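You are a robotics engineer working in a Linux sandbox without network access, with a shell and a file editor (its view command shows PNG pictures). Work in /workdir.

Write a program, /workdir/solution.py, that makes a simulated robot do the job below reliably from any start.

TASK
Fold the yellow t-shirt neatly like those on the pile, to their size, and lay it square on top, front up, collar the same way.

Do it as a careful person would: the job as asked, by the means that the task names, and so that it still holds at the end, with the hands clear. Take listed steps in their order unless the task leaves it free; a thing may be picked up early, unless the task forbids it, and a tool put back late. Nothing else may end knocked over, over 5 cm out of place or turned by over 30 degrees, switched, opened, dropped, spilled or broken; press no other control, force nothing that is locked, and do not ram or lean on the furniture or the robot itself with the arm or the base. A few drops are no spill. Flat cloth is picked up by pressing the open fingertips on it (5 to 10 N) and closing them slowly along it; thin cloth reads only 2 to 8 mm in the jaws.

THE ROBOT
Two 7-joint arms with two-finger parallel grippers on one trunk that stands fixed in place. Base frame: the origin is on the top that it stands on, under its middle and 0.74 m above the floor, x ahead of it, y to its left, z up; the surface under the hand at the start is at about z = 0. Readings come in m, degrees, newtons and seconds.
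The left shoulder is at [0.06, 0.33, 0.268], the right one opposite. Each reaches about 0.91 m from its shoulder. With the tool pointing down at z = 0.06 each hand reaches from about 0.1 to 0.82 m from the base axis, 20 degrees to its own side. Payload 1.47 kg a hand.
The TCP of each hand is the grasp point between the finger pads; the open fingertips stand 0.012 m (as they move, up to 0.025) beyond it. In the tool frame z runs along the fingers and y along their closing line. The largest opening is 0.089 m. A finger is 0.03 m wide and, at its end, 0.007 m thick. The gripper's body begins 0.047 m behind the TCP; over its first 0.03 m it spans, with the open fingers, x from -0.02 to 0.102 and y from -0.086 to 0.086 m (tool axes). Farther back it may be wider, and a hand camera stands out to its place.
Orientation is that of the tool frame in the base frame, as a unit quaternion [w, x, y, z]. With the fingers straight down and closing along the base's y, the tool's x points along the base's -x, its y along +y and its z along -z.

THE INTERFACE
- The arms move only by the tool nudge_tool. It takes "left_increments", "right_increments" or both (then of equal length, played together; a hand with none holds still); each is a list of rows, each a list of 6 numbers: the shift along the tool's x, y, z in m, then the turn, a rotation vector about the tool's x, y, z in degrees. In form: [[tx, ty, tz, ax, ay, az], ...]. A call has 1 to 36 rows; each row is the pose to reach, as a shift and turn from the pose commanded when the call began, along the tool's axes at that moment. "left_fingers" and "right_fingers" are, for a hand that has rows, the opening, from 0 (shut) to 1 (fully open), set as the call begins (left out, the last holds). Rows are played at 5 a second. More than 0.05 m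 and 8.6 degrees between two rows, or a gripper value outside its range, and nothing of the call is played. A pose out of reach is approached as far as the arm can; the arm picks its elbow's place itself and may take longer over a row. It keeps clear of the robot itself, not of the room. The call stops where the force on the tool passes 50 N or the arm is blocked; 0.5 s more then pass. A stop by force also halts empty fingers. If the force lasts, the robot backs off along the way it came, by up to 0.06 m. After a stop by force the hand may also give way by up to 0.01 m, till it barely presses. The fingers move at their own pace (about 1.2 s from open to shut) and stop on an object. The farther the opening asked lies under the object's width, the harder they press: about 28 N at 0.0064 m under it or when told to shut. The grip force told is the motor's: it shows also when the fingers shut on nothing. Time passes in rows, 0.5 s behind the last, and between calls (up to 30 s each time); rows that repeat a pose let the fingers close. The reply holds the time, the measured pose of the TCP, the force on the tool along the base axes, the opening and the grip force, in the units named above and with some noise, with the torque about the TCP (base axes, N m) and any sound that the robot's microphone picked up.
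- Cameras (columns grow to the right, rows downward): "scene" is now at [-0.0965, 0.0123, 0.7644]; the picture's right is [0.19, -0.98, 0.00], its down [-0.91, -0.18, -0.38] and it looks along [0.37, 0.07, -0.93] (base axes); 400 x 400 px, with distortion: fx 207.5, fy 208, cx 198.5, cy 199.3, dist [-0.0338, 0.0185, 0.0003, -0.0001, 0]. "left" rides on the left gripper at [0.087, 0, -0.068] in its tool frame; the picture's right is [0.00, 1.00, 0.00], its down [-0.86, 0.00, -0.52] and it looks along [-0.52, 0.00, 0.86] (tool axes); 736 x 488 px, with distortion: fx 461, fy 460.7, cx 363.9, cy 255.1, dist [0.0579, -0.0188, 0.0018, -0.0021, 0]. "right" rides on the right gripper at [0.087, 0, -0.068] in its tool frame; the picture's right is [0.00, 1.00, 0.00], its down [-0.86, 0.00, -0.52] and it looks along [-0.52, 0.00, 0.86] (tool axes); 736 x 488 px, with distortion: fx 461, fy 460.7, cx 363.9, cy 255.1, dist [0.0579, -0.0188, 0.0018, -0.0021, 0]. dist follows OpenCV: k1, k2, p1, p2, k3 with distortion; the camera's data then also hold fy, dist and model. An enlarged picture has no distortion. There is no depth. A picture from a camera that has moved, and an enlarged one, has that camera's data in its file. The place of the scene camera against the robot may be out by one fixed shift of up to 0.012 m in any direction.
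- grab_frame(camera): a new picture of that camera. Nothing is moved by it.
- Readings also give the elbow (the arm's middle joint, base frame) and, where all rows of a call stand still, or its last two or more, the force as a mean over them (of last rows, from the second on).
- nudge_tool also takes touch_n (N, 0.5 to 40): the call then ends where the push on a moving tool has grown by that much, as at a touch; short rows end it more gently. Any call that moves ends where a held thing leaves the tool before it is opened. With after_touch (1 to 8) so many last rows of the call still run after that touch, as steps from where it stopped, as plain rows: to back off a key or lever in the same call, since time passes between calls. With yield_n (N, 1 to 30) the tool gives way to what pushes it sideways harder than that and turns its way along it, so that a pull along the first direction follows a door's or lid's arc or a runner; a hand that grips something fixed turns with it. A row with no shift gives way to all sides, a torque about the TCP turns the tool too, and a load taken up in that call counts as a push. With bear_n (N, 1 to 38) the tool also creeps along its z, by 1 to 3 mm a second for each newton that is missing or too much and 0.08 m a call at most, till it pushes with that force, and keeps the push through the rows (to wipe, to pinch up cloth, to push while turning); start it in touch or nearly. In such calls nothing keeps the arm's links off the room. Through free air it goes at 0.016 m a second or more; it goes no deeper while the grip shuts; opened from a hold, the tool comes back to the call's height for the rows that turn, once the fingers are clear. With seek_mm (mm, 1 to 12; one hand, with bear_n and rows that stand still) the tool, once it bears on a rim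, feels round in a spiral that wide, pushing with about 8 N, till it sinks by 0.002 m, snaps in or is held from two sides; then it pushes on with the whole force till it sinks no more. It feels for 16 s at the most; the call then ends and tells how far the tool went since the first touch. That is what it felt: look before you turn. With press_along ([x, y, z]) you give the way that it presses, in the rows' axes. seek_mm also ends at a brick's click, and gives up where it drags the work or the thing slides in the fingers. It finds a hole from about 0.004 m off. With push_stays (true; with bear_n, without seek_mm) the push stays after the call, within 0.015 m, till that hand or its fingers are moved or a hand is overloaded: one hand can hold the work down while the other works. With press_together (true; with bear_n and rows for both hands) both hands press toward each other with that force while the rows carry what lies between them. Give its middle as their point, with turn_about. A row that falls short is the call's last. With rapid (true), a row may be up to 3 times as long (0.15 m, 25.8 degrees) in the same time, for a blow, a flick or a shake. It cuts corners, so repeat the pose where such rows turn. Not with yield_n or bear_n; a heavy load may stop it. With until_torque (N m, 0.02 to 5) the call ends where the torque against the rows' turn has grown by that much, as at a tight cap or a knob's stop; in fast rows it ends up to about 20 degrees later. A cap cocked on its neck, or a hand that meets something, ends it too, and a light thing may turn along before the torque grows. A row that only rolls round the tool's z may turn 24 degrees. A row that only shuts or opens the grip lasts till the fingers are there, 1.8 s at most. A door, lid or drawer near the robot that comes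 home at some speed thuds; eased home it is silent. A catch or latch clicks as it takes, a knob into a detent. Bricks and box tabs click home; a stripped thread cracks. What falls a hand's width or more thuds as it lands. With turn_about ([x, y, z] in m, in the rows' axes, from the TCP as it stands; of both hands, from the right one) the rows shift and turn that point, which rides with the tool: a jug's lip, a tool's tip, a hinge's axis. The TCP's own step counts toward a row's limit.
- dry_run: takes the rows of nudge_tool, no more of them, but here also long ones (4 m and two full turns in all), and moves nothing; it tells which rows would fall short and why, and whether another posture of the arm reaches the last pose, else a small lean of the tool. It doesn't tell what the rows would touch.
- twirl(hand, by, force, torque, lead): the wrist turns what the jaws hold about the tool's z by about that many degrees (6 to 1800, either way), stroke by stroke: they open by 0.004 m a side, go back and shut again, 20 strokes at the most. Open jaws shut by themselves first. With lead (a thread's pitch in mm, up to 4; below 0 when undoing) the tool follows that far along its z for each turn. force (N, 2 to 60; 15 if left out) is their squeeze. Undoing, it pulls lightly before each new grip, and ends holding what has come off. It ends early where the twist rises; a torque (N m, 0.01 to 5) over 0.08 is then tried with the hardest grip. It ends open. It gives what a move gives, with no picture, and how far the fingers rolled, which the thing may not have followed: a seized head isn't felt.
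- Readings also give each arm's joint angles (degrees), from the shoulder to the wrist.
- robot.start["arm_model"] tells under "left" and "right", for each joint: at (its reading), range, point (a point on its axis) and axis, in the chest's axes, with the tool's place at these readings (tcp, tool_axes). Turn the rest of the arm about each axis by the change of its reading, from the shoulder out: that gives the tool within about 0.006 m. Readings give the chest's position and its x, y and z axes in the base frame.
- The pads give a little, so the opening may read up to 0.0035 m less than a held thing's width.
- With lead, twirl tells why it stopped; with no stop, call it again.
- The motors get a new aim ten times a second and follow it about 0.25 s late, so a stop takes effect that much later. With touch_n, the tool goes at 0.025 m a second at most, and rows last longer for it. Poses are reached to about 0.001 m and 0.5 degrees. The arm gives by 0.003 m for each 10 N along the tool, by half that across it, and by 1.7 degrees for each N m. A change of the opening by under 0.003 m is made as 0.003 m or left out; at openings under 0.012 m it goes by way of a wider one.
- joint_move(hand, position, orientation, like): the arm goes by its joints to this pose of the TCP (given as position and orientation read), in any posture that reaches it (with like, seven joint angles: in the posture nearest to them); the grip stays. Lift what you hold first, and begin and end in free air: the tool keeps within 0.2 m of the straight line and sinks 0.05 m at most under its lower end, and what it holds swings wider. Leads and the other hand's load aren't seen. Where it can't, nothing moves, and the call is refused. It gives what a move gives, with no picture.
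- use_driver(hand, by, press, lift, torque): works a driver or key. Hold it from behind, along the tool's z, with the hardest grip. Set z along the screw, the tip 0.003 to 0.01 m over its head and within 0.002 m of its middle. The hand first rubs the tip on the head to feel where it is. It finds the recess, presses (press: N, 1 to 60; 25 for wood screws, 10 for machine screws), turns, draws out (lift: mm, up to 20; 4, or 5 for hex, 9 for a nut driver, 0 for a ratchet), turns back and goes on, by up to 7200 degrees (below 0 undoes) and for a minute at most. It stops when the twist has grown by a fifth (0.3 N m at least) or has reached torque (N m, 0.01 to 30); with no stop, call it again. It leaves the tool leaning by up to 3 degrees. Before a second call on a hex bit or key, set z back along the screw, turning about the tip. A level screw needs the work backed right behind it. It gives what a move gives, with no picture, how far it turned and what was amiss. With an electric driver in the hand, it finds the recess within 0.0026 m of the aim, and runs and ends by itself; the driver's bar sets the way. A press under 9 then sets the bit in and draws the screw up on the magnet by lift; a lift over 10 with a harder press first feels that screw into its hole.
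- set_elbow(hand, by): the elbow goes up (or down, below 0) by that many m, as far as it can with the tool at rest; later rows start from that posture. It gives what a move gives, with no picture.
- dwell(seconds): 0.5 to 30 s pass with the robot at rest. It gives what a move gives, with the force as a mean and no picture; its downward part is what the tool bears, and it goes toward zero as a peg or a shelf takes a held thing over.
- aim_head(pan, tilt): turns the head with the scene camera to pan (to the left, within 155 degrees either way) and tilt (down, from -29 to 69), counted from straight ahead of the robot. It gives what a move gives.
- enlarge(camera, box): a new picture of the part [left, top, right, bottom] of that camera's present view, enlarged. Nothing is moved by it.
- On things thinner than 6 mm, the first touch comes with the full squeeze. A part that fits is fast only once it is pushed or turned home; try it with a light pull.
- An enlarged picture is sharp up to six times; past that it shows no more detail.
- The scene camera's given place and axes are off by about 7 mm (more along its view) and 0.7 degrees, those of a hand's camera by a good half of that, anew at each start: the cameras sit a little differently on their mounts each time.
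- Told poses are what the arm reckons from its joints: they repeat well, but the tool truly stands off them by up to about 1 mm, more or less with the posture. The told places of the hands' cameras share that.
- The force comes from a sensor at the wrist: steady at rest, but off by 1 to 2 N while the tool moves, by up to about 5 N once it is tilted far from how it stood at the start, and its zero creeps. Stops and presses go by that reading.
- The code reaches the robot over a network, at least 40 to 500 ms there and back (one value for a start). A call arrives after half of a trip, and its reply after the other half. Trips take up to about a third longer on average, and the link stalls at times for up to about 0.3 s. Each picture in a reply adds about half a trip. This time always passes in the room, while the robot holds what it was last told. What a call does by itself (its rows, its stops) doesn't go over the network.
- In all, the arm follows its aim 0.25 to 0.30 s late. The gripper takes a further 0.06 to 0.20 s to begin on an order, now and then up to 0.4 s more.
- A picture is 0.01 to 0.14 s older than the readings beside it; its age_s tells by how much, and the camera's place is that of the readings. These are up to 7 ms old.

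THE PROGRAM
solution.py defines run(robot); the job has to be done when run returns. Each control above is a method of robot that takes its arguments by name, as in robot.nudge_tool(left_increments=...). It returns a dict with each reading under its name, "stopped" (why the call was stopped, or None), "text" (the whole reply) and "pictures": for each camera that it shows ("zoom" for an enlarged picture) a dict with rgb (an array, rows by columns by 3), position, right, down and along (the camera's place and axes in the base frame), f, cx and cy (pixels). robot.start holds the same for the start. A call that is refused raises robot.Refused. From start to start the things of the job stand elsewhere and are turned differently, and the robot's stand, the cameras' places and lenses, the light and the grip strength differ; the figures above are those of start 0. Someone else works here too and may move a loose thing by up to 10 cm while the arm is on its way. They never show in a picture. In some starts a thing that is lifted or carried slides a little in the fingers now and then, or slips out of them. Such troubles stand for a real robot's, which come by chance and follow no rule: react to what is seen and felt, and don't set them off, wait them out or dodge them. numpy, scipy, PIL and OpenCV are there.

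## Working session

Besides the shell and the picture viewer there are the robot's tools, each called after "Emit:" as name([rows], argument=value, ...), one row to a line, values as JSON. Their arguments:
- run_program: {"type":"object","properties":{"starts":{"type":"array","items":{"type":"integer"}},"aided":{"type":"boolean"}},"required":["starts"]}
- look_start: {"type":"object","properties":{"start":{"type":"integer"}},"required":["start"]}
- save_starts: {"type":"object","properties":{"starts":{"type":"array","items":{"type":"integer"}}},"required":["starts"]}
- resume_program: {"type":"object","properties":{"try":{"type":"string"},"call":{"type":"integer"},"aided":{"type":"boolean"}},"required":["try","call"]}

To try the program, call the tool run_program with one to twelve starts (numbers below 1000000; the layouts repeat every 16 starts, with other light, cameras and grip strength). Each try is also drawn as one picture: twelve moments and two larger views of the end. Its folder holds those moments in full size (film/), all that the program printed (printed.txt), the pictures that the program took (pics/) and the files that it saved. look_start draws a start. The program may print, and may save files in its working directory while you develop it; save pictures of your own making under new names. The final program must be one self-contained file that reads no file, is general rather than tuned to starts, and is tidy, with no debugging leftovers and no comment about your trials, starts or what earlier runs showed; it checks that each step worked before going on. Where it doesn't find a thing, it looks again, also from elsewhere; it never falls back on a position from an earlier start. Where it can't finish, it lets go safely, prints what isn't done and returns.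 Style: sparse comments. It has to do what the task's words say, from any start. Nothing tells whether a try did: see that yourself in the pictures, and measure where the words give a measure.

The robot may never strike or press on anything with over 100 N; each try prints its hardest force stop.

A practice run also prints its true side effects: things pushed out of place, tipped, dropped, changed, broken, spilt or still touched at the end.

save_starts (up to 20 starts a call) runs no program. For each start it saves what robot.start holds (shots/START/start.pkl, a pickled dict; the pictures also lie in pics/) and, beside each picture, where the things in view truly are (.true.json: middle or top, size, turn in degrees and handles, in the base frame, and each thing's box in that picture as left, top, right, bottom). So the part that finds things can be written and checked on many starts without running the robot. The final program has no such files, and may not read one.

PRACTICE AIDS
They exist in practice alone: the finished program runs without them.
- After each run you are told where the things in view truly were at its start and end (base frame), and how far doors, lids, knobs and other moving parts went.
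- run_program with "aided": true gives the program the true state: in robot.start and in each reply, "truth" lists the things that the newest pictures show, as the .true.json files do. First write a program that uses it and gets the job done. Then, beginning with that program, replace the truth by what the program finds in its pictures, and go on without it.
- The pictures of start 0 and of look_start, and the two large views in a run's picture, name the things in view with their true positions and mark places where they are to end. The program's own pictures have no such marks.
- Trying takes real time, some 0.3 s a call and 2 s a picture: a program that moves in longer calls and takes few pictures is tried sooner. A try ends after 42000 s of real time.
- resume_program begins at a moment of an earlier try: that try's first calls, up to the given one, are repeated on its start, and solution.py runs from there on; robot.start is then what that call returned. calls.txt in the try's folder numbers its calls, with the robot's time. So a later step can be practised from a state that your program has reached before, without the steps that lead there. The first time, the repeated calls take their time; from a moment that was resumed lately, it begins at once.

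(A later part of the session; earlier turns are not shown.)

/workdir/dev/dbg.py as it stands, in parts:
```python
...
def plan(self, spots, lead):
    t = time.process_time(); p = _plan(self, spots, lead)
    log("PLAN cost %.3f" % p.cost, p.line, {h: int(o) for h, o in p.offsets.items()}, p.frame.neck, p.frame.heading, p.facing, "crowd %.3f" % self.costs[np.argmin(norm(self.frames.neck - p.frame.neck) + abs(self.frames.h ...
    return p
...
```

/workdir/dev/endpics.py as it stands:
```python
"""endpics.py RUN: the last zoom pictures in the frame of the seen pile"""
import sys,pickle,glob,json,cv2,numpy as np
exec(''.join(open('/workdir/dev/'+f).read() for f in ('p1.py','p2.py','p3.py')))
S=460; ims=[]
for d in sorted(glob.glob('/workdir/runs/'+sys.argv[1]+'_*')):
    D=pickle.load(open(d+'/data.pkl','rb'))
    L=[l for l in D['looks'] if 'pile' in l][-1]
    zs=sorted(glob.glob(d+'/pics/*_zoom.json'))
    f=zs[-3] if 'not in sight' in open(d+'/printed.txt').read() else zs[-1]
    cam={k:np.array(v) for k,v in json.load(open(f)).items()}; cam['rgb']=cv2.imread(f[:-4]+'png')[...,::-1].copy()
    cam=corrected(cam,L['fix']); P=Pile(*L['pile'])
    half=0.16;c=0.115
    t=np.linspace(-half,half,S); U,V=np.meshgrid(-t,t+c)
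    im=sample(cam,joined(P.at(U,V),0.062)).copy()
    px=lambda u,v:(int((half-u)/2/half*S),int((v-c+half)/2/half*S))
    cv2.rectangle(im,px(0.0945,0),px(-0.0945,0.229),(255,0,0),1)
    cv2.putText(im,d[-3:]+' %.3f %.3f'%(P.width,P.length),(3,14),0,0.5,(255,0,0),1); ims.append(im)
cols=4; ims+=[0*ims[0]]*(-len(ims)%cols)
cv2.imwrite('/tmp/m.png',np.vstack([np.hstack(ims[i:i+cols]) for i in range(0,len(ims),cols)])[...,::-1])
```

Emit:
run_program(starts=[152,157,149,147,153,150,151,144,156,158,145,154], aided=true)

```text
start 152: the program ran to its end; ended at 342 s after 152 calls; force stops 0; side effects: none; picture: runs/020_start152/film.png
truly, at the start (base frame, m): yellow t-shirt middle [0.304, -0.205, 0.031], its own corners (two of the hem, then the upper outer ends) [[0.338, -0.199, 0.008], [0.313, -0.188, 0.001], [0.26, -0.111, 0.001], [0.316, -0.308, 0.002]], the middle of its top edge [0.258, -0.216, 0.002], 21% lying open; folded blue t-shirt middle [0.335, 0.12, 0.031], turned 58.0 degrees; folded green t-shirt middle [0.327, 0.117, 0.01], turned 55.0 degrees
truly, at the end (base frame, m): yellow t-shirt middle [0.346, 0.112, 0.054], its own corners (two of the hem, then the upper outer ends) [[0.239, 0.093, 0.043], [0.322, 0.216, 0.049], [0.269, 0.08, 0.062], [0.328, 0.162, 0.047]], the middle of its top edge [0.251, 0.174, 0.043], 30% lying open; folded blue t-shirt middle [0.336, 0.12, 0.031], turned 58.0 degrees; folded green t-shirt middle [0.327, 0.117, 0.01], turned 55.0 degrees
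['flat']
The shirt lies folded on the pile.

start 157: the program ran to its end; ended at 693 s after 273 calls; force stops 0; side effects: none; picture: runs/020_start157/film.png
truly, at the start (base frame, m): yellow t-shirt middle [0.208, 0.156, 0.031], its own corners (two of the hem, then the upper outer ends) [[0.18, 0.137, 0.008], [0.207, 0.137, 0.001], [0.286, 0.086, 0.001], [0.158, 0.246, 0.002]], the middle of its top edge [0.247, 0.183, 0.002], 22% lying open; folded blue t-shirt middle [0.261, -0.158, 0.031], turned -90.0 degrees; folded green t-shirt middle [0.271, -0.155, 0.01], turned -92.0 degrees
truly, at the end (base frame, m): yellow t-shirt middle [0.245, -0.164, 0.056], its own corners (two of the hem, then the upper outer ends) [[0.305, -0.124, 0.045], [0.274, -0.248, 0.054], [0.314, -0.142, 0.062], [0.289, -0.18, 0.043]], the middle of its top edge [0.371, -0.17, 0.043], 30% lying open; folded blue t-shirt middle [0.261, -0.158, 0.031], turned -90.0 degrees; folded green t-shirt middle [0.271, -0.155, 0.01], turned -92.0 degrees
['strip']
The shirt lies folded on the pile.

start 149: the program ran to its end; ended at 664 s after 300 calls; force stops 0; side effects: none; picture: runs/020_start149/film.png
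truly, at the start (base frame, m): yellow t-shirt middle [0.357, 0.057, 0.031], its own corners (two of the hem, then the upper outer ends) [[0.39, 0.064, 0.008], [0.366, 0.074, 0.001], [0.31, 0.149, 0.001], [0.373, -0.046, 0.002]], the middle of its top edge [0.312, 0.045, 0.002], 21% lying open; folded blue t-shirt middle [0.325, 0.365, 0.031], turned 119.0 degrees; folded green t-shirt middle [0.319, 0.36, 0.01], turned 117.0 degrees
truly, at the end (base frame, m): yellow t-shirt middle [0.33, 0.371, 0.054], its own corners (two of the hem, then the upper outer ends) [[0.318, 0.323, 0.046], [0.271, 0.359, 0.043], [0.295, 0.305, 0.043], [0.251, 0.355, 0.053]], the middle of its top edge [0.204, 0.312, 0.038], 32% lying open; folded blue t-shirt middle [0.325, 0.365, 0.031], turned 119.0 degrees; folded green t-shirt middle [0.319, 0.36, 0.01], turned 117.0 degrees
['slip']
by_hem did not work: the cloth is not in the fingers
by_hem did not work: a hand fell short by 0.18 m: None
by_hem did not work: a hand fell short by 0.18 m: None
The shirt lies folded on the pile.

start 147: the program ran to its end; ended at 652 s after 328 calls; force stops 0; side effects: none; picture: runs/020_start147/film.png
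truly, at the start (base frame, m): yellow t-shirt middle [0.288, -0.124, 0.031], its own corners (two of the hem, then the upper outer ends) [[0.322, -0.119, 0.008], [0.298, -0.108, 0.001], [0.247, -0.029, 0.001], [0.297, -0.228, 0.002]], the middle of its top edge [0.242, -0.133, 0.002], 22% lying open; folded blue t-shirt middle [0.342, 0.227, 0.031], turned 113.0 degrees; folded green t-shirt middle [0.334, 0.22, 0.01], turned 111.0 degrees
truly, at the end (base frame, m): yellow t-shirt middle [0.353, 0.25, 0.053], its own corners (two of the hem, then the upper outer ends) [[0.302, 0.161, 0.046], [0.287, 0.256, 0.05], [0.312, 0.207, 0.046], [0.288, 0.298, 0.058]], the middle of its top edge [0.237, 0.2, 0.043], 30% lying open; folded blue t-shirt middle [0.34, 0.24, 0.031], turned 112.0 degrees; folded green t-shirt middle [0.332, 0.231, 0.01], turned 109.0 degrees
['packet']
by_shoulders did not work: the cloth is not in the fingers
spread did not work: the cloth is not in the fingers
The shirt lies folded on the pile.

start 153: the program ran to its end; ended at 277 s after 137 calls; force stops 0; side effects: none; picture: runs/020_start153/film.png
truly, at the start (base frame, m): yellow t-shirt middle [0.211, -0.178, 0.031], its own corners (two of the hem, then the upper outer ends) [[0.242, -0.165, 0.008], [0.217, -0.159, 0.001], [0.15, -0.094, 0.001], [0.242, -0.276, 0.002]], the middle of its top edge [0.168, -0.196, 0.002], 22% lying open; folded blue t-shirt middle [0.233, 0.129, 0.031], turned 78.0 degrees; folded green t-shirt middle [0.223, 0.131, 0.01], turned 76.0 degrees
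truly, at the end (base frame, m): yellow t-shirt middle [0.25, 0.129, 0.056], its own corners (two of the hem, then the upper outer ends) [[0.171, 0.084, 0.051], [0.179, 0.196, 0.043], [0.176, 0.091, 0.061], [0.209, 0.153, 0.047]], the middle of its top edge [0.14, 0.166, 0.045], 28% lying open; folded blue t-shirt middle [0.233, 0.129, 0.031], turned 78.0 degrees; folded green t-shirt middle [0.223, 0.131, 0.01], turned 76.0 degrees
[None]
The shirt lies folded on the pile.

start 150: the program ran to its end; ended at 244 s after 107 calls; force stops 0; side effects: none; picture: runs/020_start150/film.png
truly, at the start (base frame, m): yellow t-shirt middle [0.294, -0.147, 0.031], its own corners (two of the hem, then the upper outer ends) [[0.282, -0.179, 0.008], [0.304, -0.163, 0.001], [0.397, -0.156, 0.001], [0.199, -0.104, 0.002]], the middle of its top edge [0.308, -0.102, 0.002], 21% lying open; folded blue t-shirt middle [0.412, -0.389, 0.031], turned -59.0 degrees; folded green t-shirt middle [0.419, -0.382, 0.01], turned -62.0 degrees
truly, at the end (base frame, m): yellow t-shirt middle [0.403, -0.399, 0.055], its own corners (two of the hem, then the upper outer ends) [[0.451, -0.335, 0.049], [0.469, -0.39, 0.057], [0.482, -0.35, 0.043], [0.452, -0.403, 0.058]], the middle of its top edge [0.492, -0.323, 0.045], 30% lying open; folded blue t-shirt middle [0.412, -0.389, 0.031], turned -59.0 degrees; folded green t-shirt middle [0.419, -0.382, 0.01], turned -62.0 degrees
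[None]
The shirt lies folded on the pile.

start 151: the program ran to its end; ended at 212 s after 110 calls; force stops 0; side effects: none; picture: runs/020_start151/film.png
truly, at the start (base frame, m): yellow t-shirt middle [0.196, -0.092, 0.031], its own corners (two of the hem, then the upper outer ends) [[0.176, -0.12, 0.008], [0.201, -0.11, 0.001], [0.293, -0.129, 0.001], [0.116, -0.026, 0.002]], the middle of its top edge [0.222, -0.053, 0.002], 21% lying open; folded blue t-shirt middle [0.377, -0.327, 0.031], turned -27.0 degrees; folded green t-shirt middle [0.377, -0.313, 0.01], turned -29.0 degrees
truly, at the end (base frame, m): yellow t-shirt middle [0.377, -0.344, 0.054], its own corners (two of the hem, then the upper outer ends) [[0.353, -0.255, 0.05], [0.443, -0.29, 0.049], [0.366, -0.28, 0.053], [0.444, -0.314, 0.065]], the middle of its top edge [0.42, -0.237, 0.043], 28% lying open; folded blue t-shirt middle [0.377, -0.327, 0.031], turned -27.0 degrees; folded green t-shirt middle [0.377, -0.313, 0.01], turned -29.0 degrees
[None]
The shirt lies folded on the pile.

start 144: the program ran to its end; ended at 266 s after 125 calls; force stops 0; side effects: none; picture: runs/020_start144/film.png
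truly, at the start (base frame, m): yellow t-shirt middle [0.257, 0.192, 0.031], its own corners (two of the hem, then the upper outer ends) [[0.227, 0.175, 0.008], [0.254, 0.173, 0.001], [0.329, 0.116, 0.001], [0.214, 0.286, 0.002]], the middle of its top edge [0.297, 0.216, 0.002], 21% lying open; folded blue t-shirt middle [0.219, -0.158, 0.031], turned -90.0 degrees; folded green t-shirt middle [0.229, -0.155, 0.01], turned -92.0 degrees
truly, at the end (base frame, m): yellow t-shirt middle [0.198, -0.161, 0.054], its own corners (two of the hem, then the upper outer ends) [[0.267, -0.122, 0.055], [0.271, -0.185, 0.046], [0.245, -0.12, 0.05], [0.255, -0.213, 0.064]], the middle of its top edge [0.318, -0.159, 0.043], 27% lying open; folded blue t-shirt middle [0.219, -0.158, 0.031], turned -90.0 degrees; folded green t-shirt middle [0.229, -0.155, 0.01], turned -92.0 degrees
[None]
The shirt lies folded on the pile.

start 156: the program ran to its end; ended at 265 s after 144 calls; force stops 0; side effects: none; picture: runs/020_start156/film.png
truly, at the start (base frame, m): yellow t-shirt middle [0.267, -0.053, 0.031], its own corners (two of the hem, then the upper outer ends) [[0.299, -0.04, 0.008], [0.273, -0.034, 0.001], [0.206, 0.032, 0.001], [0.297, -0.152, 0.002]], the middle of its top edge [0.224, -0.071, 0.002], 21% lying open
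truly, at the end (base frame, m): yellow t-shirt middle [0.296, 0.278, 0.055], its own corners (two of the hem, then the upper outer ends) [[0.223, 0.255, 0.043], [0.231, 0.315, 0.057], [0.227, 0.223, 0.056], [0.24, 0.305, 0.053]], the middle of its top edge [0.175, 0.263, 0.043], 29% lying open; folded blue t-shirt middle [0.281, 0.277, 0.031], turned 92.0 degrees; folded green t-shirt middle [0.271, 0.272, 0.01], turned 90.0 degrees
[None]
The shirt lies folded on the pile.

start 158: the program ran to its end; ended at 298 s after 130 calls; force stops 0; side effects: none; picture: runs/020_start158/film.png
truly, at the start (base frame, m): yellow t-shirt middle [0.288, -0.153, 0.031], its own corners (two of the hem, then the upper outer ends) [[0.32, -0.143, 0.008], [0.295, -0.136, 0.001], [0.233, -0.065, 0.001], [0.312, -0.254, 0.002]], the middle of its top edge [0.244, -0.169, 0.002], 21% lying open; folded blue t-shirt middle [0.273, 0.079, 0.031], turned 113.0 degrees; folded green t-shirt middle [0.266, 0.071, 0.01], turned 110.0 degrees
truly, at the end (base frame, m): yellow t-shirt middle [0.288, 0.077, 0.055], its own corners (two of the hem, then the upper outer ends) [[0.245, 0.004, 0.044], [0.195, 0.093, 0.045], [0.262, -0.006, 0.062], [0.245, 0.076, 0.054]], the middle of its top edge [0.184, 0.025, 0.043], 29% lying open; folded blue t-shirt middle [0.274, 0.079, 0.031], turned 113.0 degrees; folded green t-shirt middle [0.266, 0.071, 0.01], turned 110.0 degrees
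[None]
The shirt lies folded on the pile.

start 145: the program ran to its end; ended at 251 s after 128 calls; force stops 0; side effects: none; picture: runs/020_start145/film.png
truly, at the start (base frame, m): yellow t-shirt middle [0.288, 0.033, 0.031], its own corners (two of the hem, then the upper outer ends) [[0.314, 0.054, 0.008], [0.288, 0.052, 0.001], [0.205, 0.096, 0.001], [0.346, -0.053, 0.002]], the middle of its top edge [0.252, 0.003, 0.002], 21% lying open; folded blue t-shirt middle [0.286, 0.284, 0.031], turned 76.0 degrees; folded green t-shirt middle [0.276, 0.284, 0.01], turned 73.0 degrees
truly, at the end (base frame, m): yellow t-shirt middle [0.297, 0.281, 0.055], its own corners (two of the hem, then the upper outer ends) [[0.222, 0.263, 0.054], [0.238, 0.327, 0.055], [0.212, 0.275, 0.058], [0.264, 0.327, 0.058]], the middle of its top edge [0.179, 0.299, 0.043], 29% lying open; folded blue t-shirt middle [0.286, 0.284, 0.031], turned 76.0 degrees; folded green t-shirt middle [0.276, 0.284, 0.01], turned 73.0 degrees
[None]
The shirt lies folded on the pile.

start 154: the program ran to its end; ended at 251 s after 131 calls; force stops 0; side effects: none; picture: runs/020_start154/film.png
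truly, at the start (base frame, m): yellow t-shirt middle [0.281, 0.013, 0.031], its own corners (two of the hem, then the upper outer ends) [[0.314, 0.023, 0.008], [0.288, 0.031, 0.001], [0.227, 0.102, 0.001], [0.304, -0.088, 0.002]], the middle of its top edge [0.237, -0.001, 0.002], 21% lying open; folded blue t-shirt middle [0.293, 0.267, 0.031], turned 109.0 degrees; folded green t-shirt middle [0.284, 0.257, 0.01], turned 106.0 degrees
truly, at the end (base frame, m): yellow t-shirt middle [0.304, 0.269, 0.055], its own corners (two of the hem, then the upper outer ends) [[0.258, 0.228, 0.052], [0.235, 0.274, 0.049], [0.255, 0.204, 0.061], [0.26, 0.264, 0.043]], the middle of its top edge [0.188, 0.23, 0.043], 29% lying open; folded blue t-shirt middle [0.293, 0.267, 0.031], turned 109.0 degrees; folded green t-shirt middle [0.284, 0.257, 0.01], turned 106.0 degrees
[None]
The shirt lies folded on the pile.
```

```bash
cd /workdir; python3 dev/endpics.py 020; python3 dev/taper.py 020; for d in runs/020_*; do echo "== $d"; grep "FLAWS packet\|TROUBLE\|MOVED\|STEP\|FAULTS\|short by" $d/log.txt | cut -c1-160 | tr '\n' ';' | sed 's/STEP //g'; echo; done
```

```text
   20   144    34    36    58    60    40   128    13    -1    13    -8     3    -3     5     7    17    16    19
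   20   145    38    43    67    57    48   127    15     5    13     0    13    10   -31     7    22    37    25
   20   147    38    42    68    70    48   127    13     0    14    -0     2    -0   -35    13    18     7    15
   20   149    38    40    64    60    51   128    14    -0    13     0     1     0   -32     4    21    12    18
   20   150    39    41    96    74    51   121    14     0    14    -0     1     1     1    23    33    59    17
   20   151    45    44    76    71    53   120    14    -0    14     1     4     4     1    12    19    55    17
   20   152    31    42    68    77    58   129    22    12    26     0    26    26   -16    18    19    33    23
   20   153    35    31    61    59    41   129    12     6    20    -0    21    21   -42    18     8    19    28
   20   154    32    40    58    54    42   129    14    -0    14    -0     1     0   -42    16    10    12    24
   20   156    44    42    67    58    40   125    14     0    14    -1     4     2   -41    12    11    26    25
   20   157    31    45    64    63    52   130    13    -0    14    -0     1    -0     1    23     9    16    21
   20   158    24    34    61    64    45   128    14    -0    18     0    18    18   -35    18    19    -7    32
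  run start strS  strF  pkS   pkM   pkF   gap  toeH  yawH  toeE  yawE |y0|   y0  backH dHeld dOther view  time
[ 20.   151.33  35.87  40.16  67.36  63.78  47.41 126.67  14.42   1.86  15.67  -0.69   7.88   6.55 -22.17  14.23  17.26  23.77  22.11]
[ 0.    4.37  5.47  4.1   9.82  6.96  5.47  2.94  2.44  3.84  3.59  2.2   8.71  9.35 18.35  5.91  6.65 18.67  4.98]
[  nan  0.08 -0.1   0.13  0.83  0.71  0.52 -0.45  0.23  0.08  0.19  0.28  0.08  0.14  0.44  0.65  0.74  0.48 -0.14]
== runs/020_start144
   FAULTS [0.    0.    0.034 0.443 0.    0.    0.    0.    0.004] {'l': [0.38, 0.39, 0.34, 176.95, 0.15, 5.15], 'r': [0.39, 0.06, 0.27, 180.01, -0.02, 2.61]};spread;by_hem;tuck;stack;FLAWS packet [0.127 0.038 0.042 0.009 0.085 0.029 0.144 0.472 0.042];
== runs/020_start145
spread;by_hem;tuck;stack;   FAULTS [0.    0.    0.    0.    0.    0.013 0.    0.    0.   ] {'l': [0.18, 0.38, 0.26, 78.43, -35.42, -0.62], 'r': [0.15, 0.25, 0.26, -84.57, -40.37, 4.7]};FLAWS packet [0.11  0.164 0.244 0.131 0.354 0.032 0.196 0.107 0.033];
== runs/020_start147
spread;by_hem;tuck;stack;FLAWS packet [0.06  0.078 0.323 0.141 0.383 0.219 0.449 0.358 0.03 ];by_shoulders;TROUBLE by_shoulders Trouble('the cloth is not in the fingers');spread;TROUBLE spread Trouble('the cloth is not in the fingers');spread;by_hem;by_shoulders;   FAULTS [0.    0.    0.    0.    0.008 0.    0.    0.    0.   ] {'l': [0.5, -0.22, 0.16, 19.23, 6.3, -9.75]};   FAULTS [0.    0.    0.    0.    0.008 0.    0.    0.    0.   ] {'l': [0.42, 0.25, 0.3, 19.23, 0.97, -1.5]};tuck;stack;FLAWS packet [0.046 0.099 0.184 0.341 0.138 0.242 0.593 0.304 0.205];
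== runs/020_start149
spread;by_hem;TROUBLE by_hem Trouble('the cloth is not in the fingers');spread;by_hem;by_shoulders;by_hem;   FAULTS [0.    0.    0.    0.    0.    0.    0.    0.    0.087] {'r': [0.44, -0.19, 0.12, 97.69, 5.07, 6.3]};   SHORT right [ -0.031  -0.099   0.145 -32.437  -2.344  -4.82 ] right hand out of reach, approached as far as the arm can: row 3 (row 3: the arm would meet the;TROUBLE by_hem Trouble('a hand fell short by 0.18 m: None');by_hem;   FAULTS [0.    0.    0.    0.    0.    0.    0.    0.    0.091] {'r': [0.45, -0.19, 0.12, 94.96, 5.05, 4.23]};   SHORT right [ -0.033  -0.1     0.145 -20.329  -2.946  -3.779] right hand out of reach, approached as far as the arm can: row 2 (row 2: the arm would meet the;TROUBLE by_hem Trouble('a hand fell short by 0.18 m: None');spread;by_hem;by_shoulders;tuck;stack;FLAWS packet [0.239 0.136 0.057 0.229 0.182 0.093 0.957 0.303 0.583];
== runs/020_start150
spread;by_hem;tuck;stack;FLAWS packet [0.01  0.064 0.543 0.371 0.533 0.307 0.264 0.343 0.224];
== runs/020_start151
spread;by_hem;tuck;stack;FLAWS packet [0.083 0.042 0.353 0.229 0.436 0.187 0.037 0.25  0.045];
== runs/020_start152
spread;by_hem;by_shoulders;tuck;stack;FLAWS packet [0.345 0.059 0.403 0.214 0.058 0.155 0.469 0.144 0.487];
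== runs/020_start153
spread;by_hem;tuck;stack;FLAWS packet [0.228 0.04  0.097 0.456 0.132 0.417 0.108 0.197 0.146];
== runs/020_start154
spread;by_hem;tuck;stack;   FAULTS [0.    0.013 0.    0.    0.    0.    0.    0.    0.   ] {'l': [0.15, 0.28, 0.26, 110.74, -46.66, -24.25], 'r': [0.2, 0.16, 0.26, -69.26, -2.61, 7.05]};FLAWS packet [0.112 0.148 0.064 0.015 0.048 0.133 0.536 0.325 0.058];
== runs/020_start156
spread;by_hem;   FAULTS [0.   0.   0.   0.   0.01 0.   0.   0.   0.  ] {'l': [0.46, -0.24, 0.16, -80.07, 4.78, -7.72]};tuck;stack;   FAULTS [0.    0.018 0.    0.    0.    0.    0.    0.    0.   ] {'l': [0.15, 0.33, 0.26, 93.7, -59.17, -25.89], 'r': [0.16, 0.21, 0.26, 96.18, -0.98, 18.1]};FLAWS packet [0.147 0.165 0.203 0.029 0.35  0.136 0.309 0.32  0.066];
== runs/020_start157
spread;by_hem;tuck;by_shoulders;by_hem;by_shoulders;by_hem;by_shoulders;tuck;stack;FLAWS packet [0.261 0.239 0.066 0.356 0.327 0.117 0.015 0.43  0.356];
== runs/020_start158
spread;by_hem;   FAULTS [0.022 0.    0.    0.    0.    0.    0.    0.    0.   ] {'l': [0.57, -0.4, 0.02, -70.31, 32.62, -48.37], 'r': [0.35, -0.48, 0.02, -70.65, -0.0, 0.0]};tuck;stack;FLAWS packet [0.01  0.099 0.195 0.013 0.205 0.112 0.351 0.218 0.34 ];
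numpy/lib/_function_base_impl.py:3065: RuntimeWarning: invalid value encountered in divide
  c /= stddev[:, None]
numpy/lib/_function_base_impl.py:3066: RuntimeWarning: invalid value encountered in divide
  c /= stddev[None, :]
```

View /tmp/m.png

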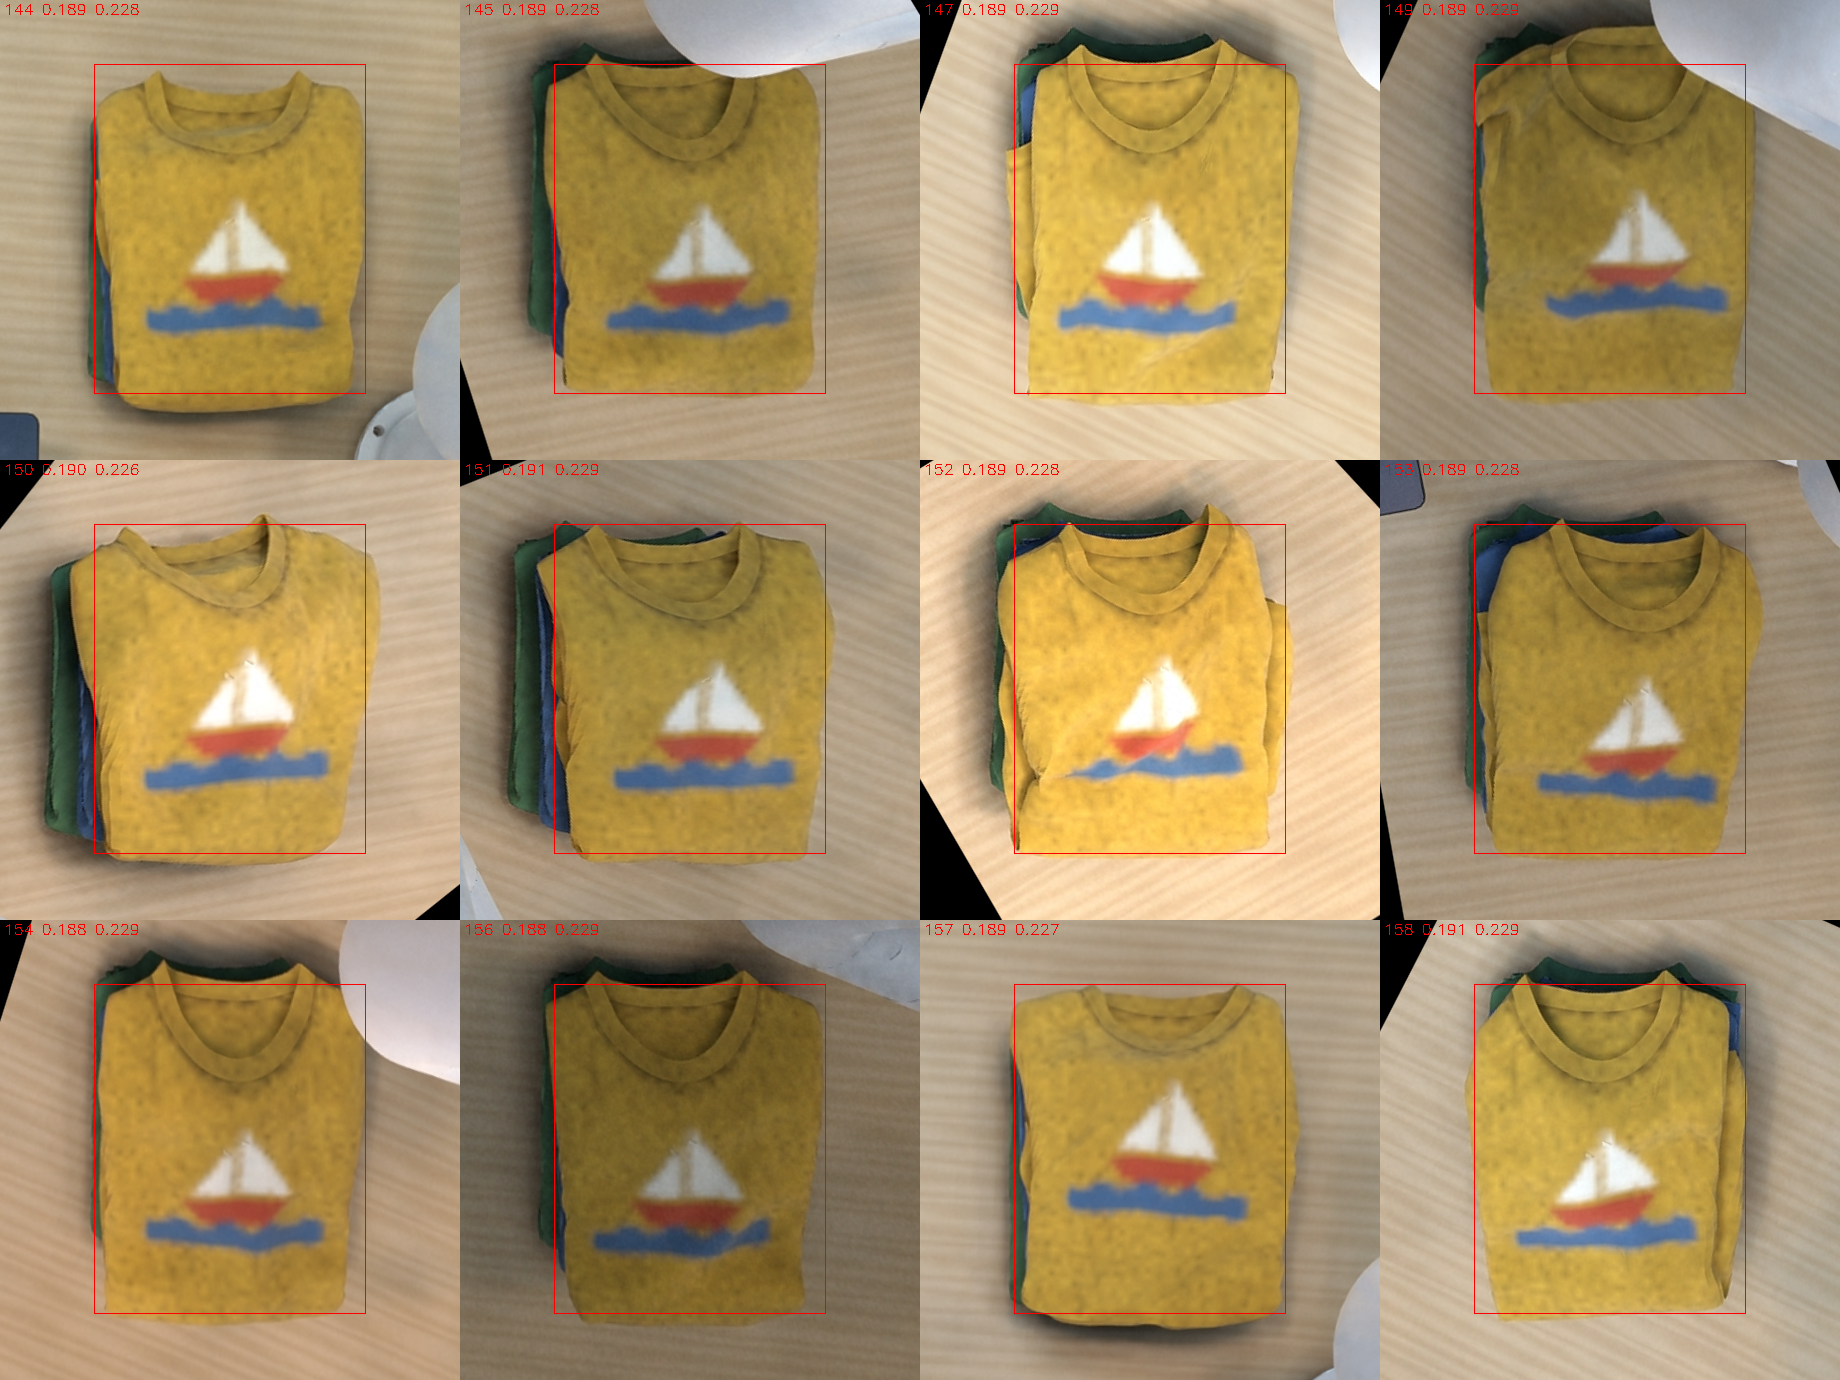

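```bash
cd /workdir; grep "^[0-9]* sim\|LEANS\|STEP stack" /tmp/mockall.txt | sed 's/PLAN cost//; s/crowd.*//' | cut -c1-260
```

```text
0 sim 133 cpu 37
   STEP stack    0.315 [  0.44    0.039   0.    -29.955   0.13 ] {'left': 90, 'right': -89} [ 0.129 -0.158] 180.0 -1.0 
   LEANS |z0.02 o 0 0 b 0 0 y -1 0|z0.31 o -6 -6 b 0 -2 y -1 0|z0.14 o -6 -6 b 0 -21 y -1 0|z0.06 o -7 -6 b 0 -31 y -4 3|z0.06 o -7 -6 b 0 -31 y -4 3
1 sim 134 cpu 37
   STEP stack    0.600 [  0.406  -0.166   0.    -49.988   0.13 ] {'left': 90, 'right': -90} [0.373 0.262] 346.0 1.0 
   LEANS |z0.02 o 0 0 b 0 0 y 0 10|z0.31 o -7 -6 b 0 -1 y 0 10|z0.31 o -7 -6 b -3 -1 y 0 16|z0.31 o -7 -6 b -15 -1 y 0 18|z0.31 o -7 -6 b -23 -1 y 0 18|z0.31 o -7 -6 b -29 0 y 0 17|z0.24 o -7 -1 b -29 -18 y 0 17|z0.06 o -7 -6 b -14 0 y 0 10|z0.06 o -7 -6 b -14
2 sim 135 cpu 45
   STEP stack    0.529 [  0.375  -0.112   0.    -39.959   0.13 ] {'left': 90, 'right': -89} [0.389 0.264] 344.0 1.0 
   LEANS |z0.02 o 0 0 b 0 0 y 0 11|z0.31 o -7 -5 b -3 -5 y 0 12|z0.31 o -7 -6 b -10 -2 y 0 16|z0.31 o -7 -6 b -18 -1 y 0 18|z0.31 o -7 -8 b -24 0 y 0 18|z0.24 o -7 0 b -24 -19 y 0 17|z0.06 o -7 -5 b -6 -6 y 0 11|z0.06 o -7 -5 b -6 -6 y 0 11
3 sim 264 cpu 74
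   STEP stack    0.262 [  0.36   -0.079   0.    -30.205   0.13 ] {'left': 90, 'right': -89} [0.425 0.262] 23.0 1.0 
   STEP stack    0.262 [  0.36   -0.079   0.    -30.205   0.13 ] {'left': 90, 'right': -89} [0.425 0.262] 23.0 1.0 
   LEANS |z0.02 o 0 0 b 0 0 y 0 0|z0.31 o -7 -6 b -8 0 y 0 0|z0.31 o -6 -6 b -32 0 y 0 0|z0.22 o -6 -6 b -26 0 y 0 0|z0.06 o -7 -6 b -7 0 y 0 0|z0.06 o -7 -6 b -7 0 y 0 0
4 sim 133 cpu 28
   STEP stack    0.476 [  0.395  -0.092   0.    -39.959   0.13 ] {'left': 90, 'right': -90} [0.403 0.317] 3.0 1.0 
   LEANS |z0.02 o 0 0 b 0 0 y 0 0|z0.31 o -7 -6 b -4 0 y 0 2|z0.31 o -7 -6 b -14 0 y 0 0|z0.31 o -7 -6 b -22 0 y 0 0|z0.31 o -7 -6 b -27 0 y 0 0|z0.06 o -7 -6 b -8 0 y 0 0|z0.06 o -7 -6 b -8 0 y 0 0
5 sim 132 cpu 61
   STEP stack    0.413 [  0.426  -0.166   0.    -49.988   0.13 ] {'left': 90, 'right': -90} [0.404 0.409] 29.0 1.0 
   LEANS |z0.02 o 0 0 b 0 0 y 0 0|z0.31 o -7 -7 b -3 0 y 0 0|z0.31 o -7 -7 b -12 0 y 0 0|z0.31 o -7 -7 b -24 0 y 0 0|z0.31 o -6 -7 b -30 0 y 0 0|z0.06 o -6 -7 b 0 13 y 0 0|z0.06 o -6 -7 b 0 13 y 0 0
6 sim 130 cpu 29
   STEP stack    0.072 [  0.475  -0.105   0.    -29.955   0.13 ] {'left': -90, 'right': -90} [ 0.335 -0.435] 211.0 -1.0 
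   LEANS |z0.02 o -14 -11 b 0 0 y 0 0|z0.31 o -21 -18 b 0 0 y 0 0|z0.06 o -21 -18 b 0 0 y 0 0|z0.06 o -21 -18 b 0 0 y 0 0
7 sim 134 cpu 24
   STEP stack    0.164 [  0.48   -0.041   0.    -29.955   0.13 ] {'left': -90, 'right': -89} [ 0.336 -0.407] 243.0 -1.0 
   LEANS |z0.02 o -12 -13 b 0 0 y 2 -1|z0.31 o -19 -20 b 0 0 y 2 -1|z0.31 o -19 -20 b 0 0 y 2 -1|z0.06 o -19 -20 b -11 0 y 2 -1|z0.06 o -19 -20 b -11 0 y 2 -1
8 sim 163 cpu 66
   STEP stack    0.135 [  0.439  -0.28    0.    -60.045   0.13 ] {'left': 89, 'right': -89} [0.411 0.072] 328.0 1.0 
   LEANS |z0.02 o 7 -7 b 1 -1 y -14 12|z0.31 o -8 -11 b 5 -14 y -14 12|z0.31 o -6 -10 b -1 -19 y -14 12|z0.31 o -6 -12 b -2 -5 y -14 20|z0.31 o -4 -11 b -9 -5 y -14 27|z0.06 o -5 -14 b -7 -1 y -14 12|z0.06 o -5 -14 b -7 -1 y -14 12
9 sim 139 cpu 46
   STEP stack    0.443 [  0.413  -0.291   0.    -69.978   0.13 ] {'left': 90, 'right': -90} [0.321 0.11 ] 348.0 1.0 
   LEANS |z0.02 o 9 -9 b 1 -1 y -9 10|z0.31 o -8 -10 b 6 -31 y -9 10|z0.31 o -7 -8 b 1 -39 y -9 11|z0.31 o -6 -4 b -1 -35 y -9 17|z0.31 o -1 -13 b -35 -8 y -9 18|z0.24 o -1 -14 b -35 -5 y -9 17|z0.06 o -6 -15 b -2 -3 y -9 10|z0.06 o -6 -15 b -2 -3 y -9 10
10 sim 137 cpu 27
   STEP stack    0.504 [  0.354  -0.111   0.    -39.959   0.13 ] {'left': 89, 'right': -89} [0.378 0.296] 19.0 1.0 
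   LEANS |z0.02 o 0 0 b 0 0 y 0 0|z0.31 o -7 -7 b -6 -3 y 0 0|z0.31 o -7 -7 b -27 -1 y 0 0|z0.31 o -6 -7 b -41 -1 y 0 0|z0.24 o -6 -6 b -39 0 y 0 0|z0.06 o -6 -6 b -13 0 y 0 0|z0.06 o -6 -6 b -13 0 y 0 0
11 sim 138 cpu 32
   STEP stack    0.566 [  0.359  -0.079   0.    -60.045   0.13 ] {'left': 90, 'right': 90} [0.391 0.329] 2.0 1.0 
   LEANS |z0.02 o -12 -13 b 0 0 y -2 1|z0.31 o -19 -20 b -3 3 y -2 1|z0.31 o -19 -20 b -13 0 y -2 1|z0.31 o -19 -20 b -20 0 y -2 1|z0.31 o -18 -20 b -24 0 y -2 1|z0.06 o -19 -20 b -5 0 y -2 1|z0.06 o -19 -20 b -5 0 y -2 1
12 sim 145 cpu 29
   STEP stack    0.652 [  0.333  -0.091   0.    -69.978   0.13 ] {'left': 90, 'right': 90} [0.371 0.28 ] 2.0 1.0 
   LEANS |z0.02 o -12 -14 b 0 0 y 2 1|z0.31 o -19 -21 b -1 1 y 2 1|z0.31 o -20 -21 b -25 0 y 2 1|z0.31 o -20 -21 b -33 0 y 2 1|z0.06 o -19 -21 b -12 0 y 2 1|z0.06 o -19 -21 b -12 0 y 2 1
13 sim 220 cpu 118
   STEP stack    0.194 [  0.435   0.015   0.    -29.955   0.13 ] {'left': 90, 'right': -89} [ 0.171 -0.158] 180.0 -1.0 
   LEANS |z0.02 o 0 0 b 0 0 y 0 0|z0.31 o -6 -6 b 0 0 y 0 0|z0.14 o -6 -6 b 0 -13 y 0 0|z0.06 o -6 -6 b 0 -22 y 0 0|z0.06 o -6 -6 b 0 -22 y 0 0
14 sim 135 cpu 26
   STEP stack    0.167 [  0.419  -0.259   0.    -60.045   0.13 ] {'left': 90, 'right': -90} [0.356 0.114] 23.0 1.0 
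   LEANS |z0.02 o 0 0 b 0 0 y -9 0|z0.31 o -6 -6 b -1 -14 y -9 0|z0.31 o -6 -6 b -1 -11 y -9 0|z0.31 o 3 -6 b -27 0 y -16 0|z0.24 o 3 -7 b -26 0 y -14 0|z0.17 o -3 -6 b -16 0 y -9 0|z0.06 o -6 -6 b -1 0 y -9 0|z0.06 o -6 -6 b -1 0 y -9 0
15 sim 130 cpu 28
   STEP stack    0.165 [  0.505   0.104   0.    -59.844   0.13 ] {'left': 89, 'right': 89} [ 0.177 -0.073] 196.0 -1.0 
   LEANS |z0.02 o -14 -11 b -1 0 y -6 -2|z0.31 o -21 -18 b 0 0 y -6 -2|z0.17 o -21 -18 b 0 0 y -7 -2|z0.06 o -21 -18 b 0 -5 y -13 -2|z0.06 o -21 -18 b 0 -5 y -13 -2
```

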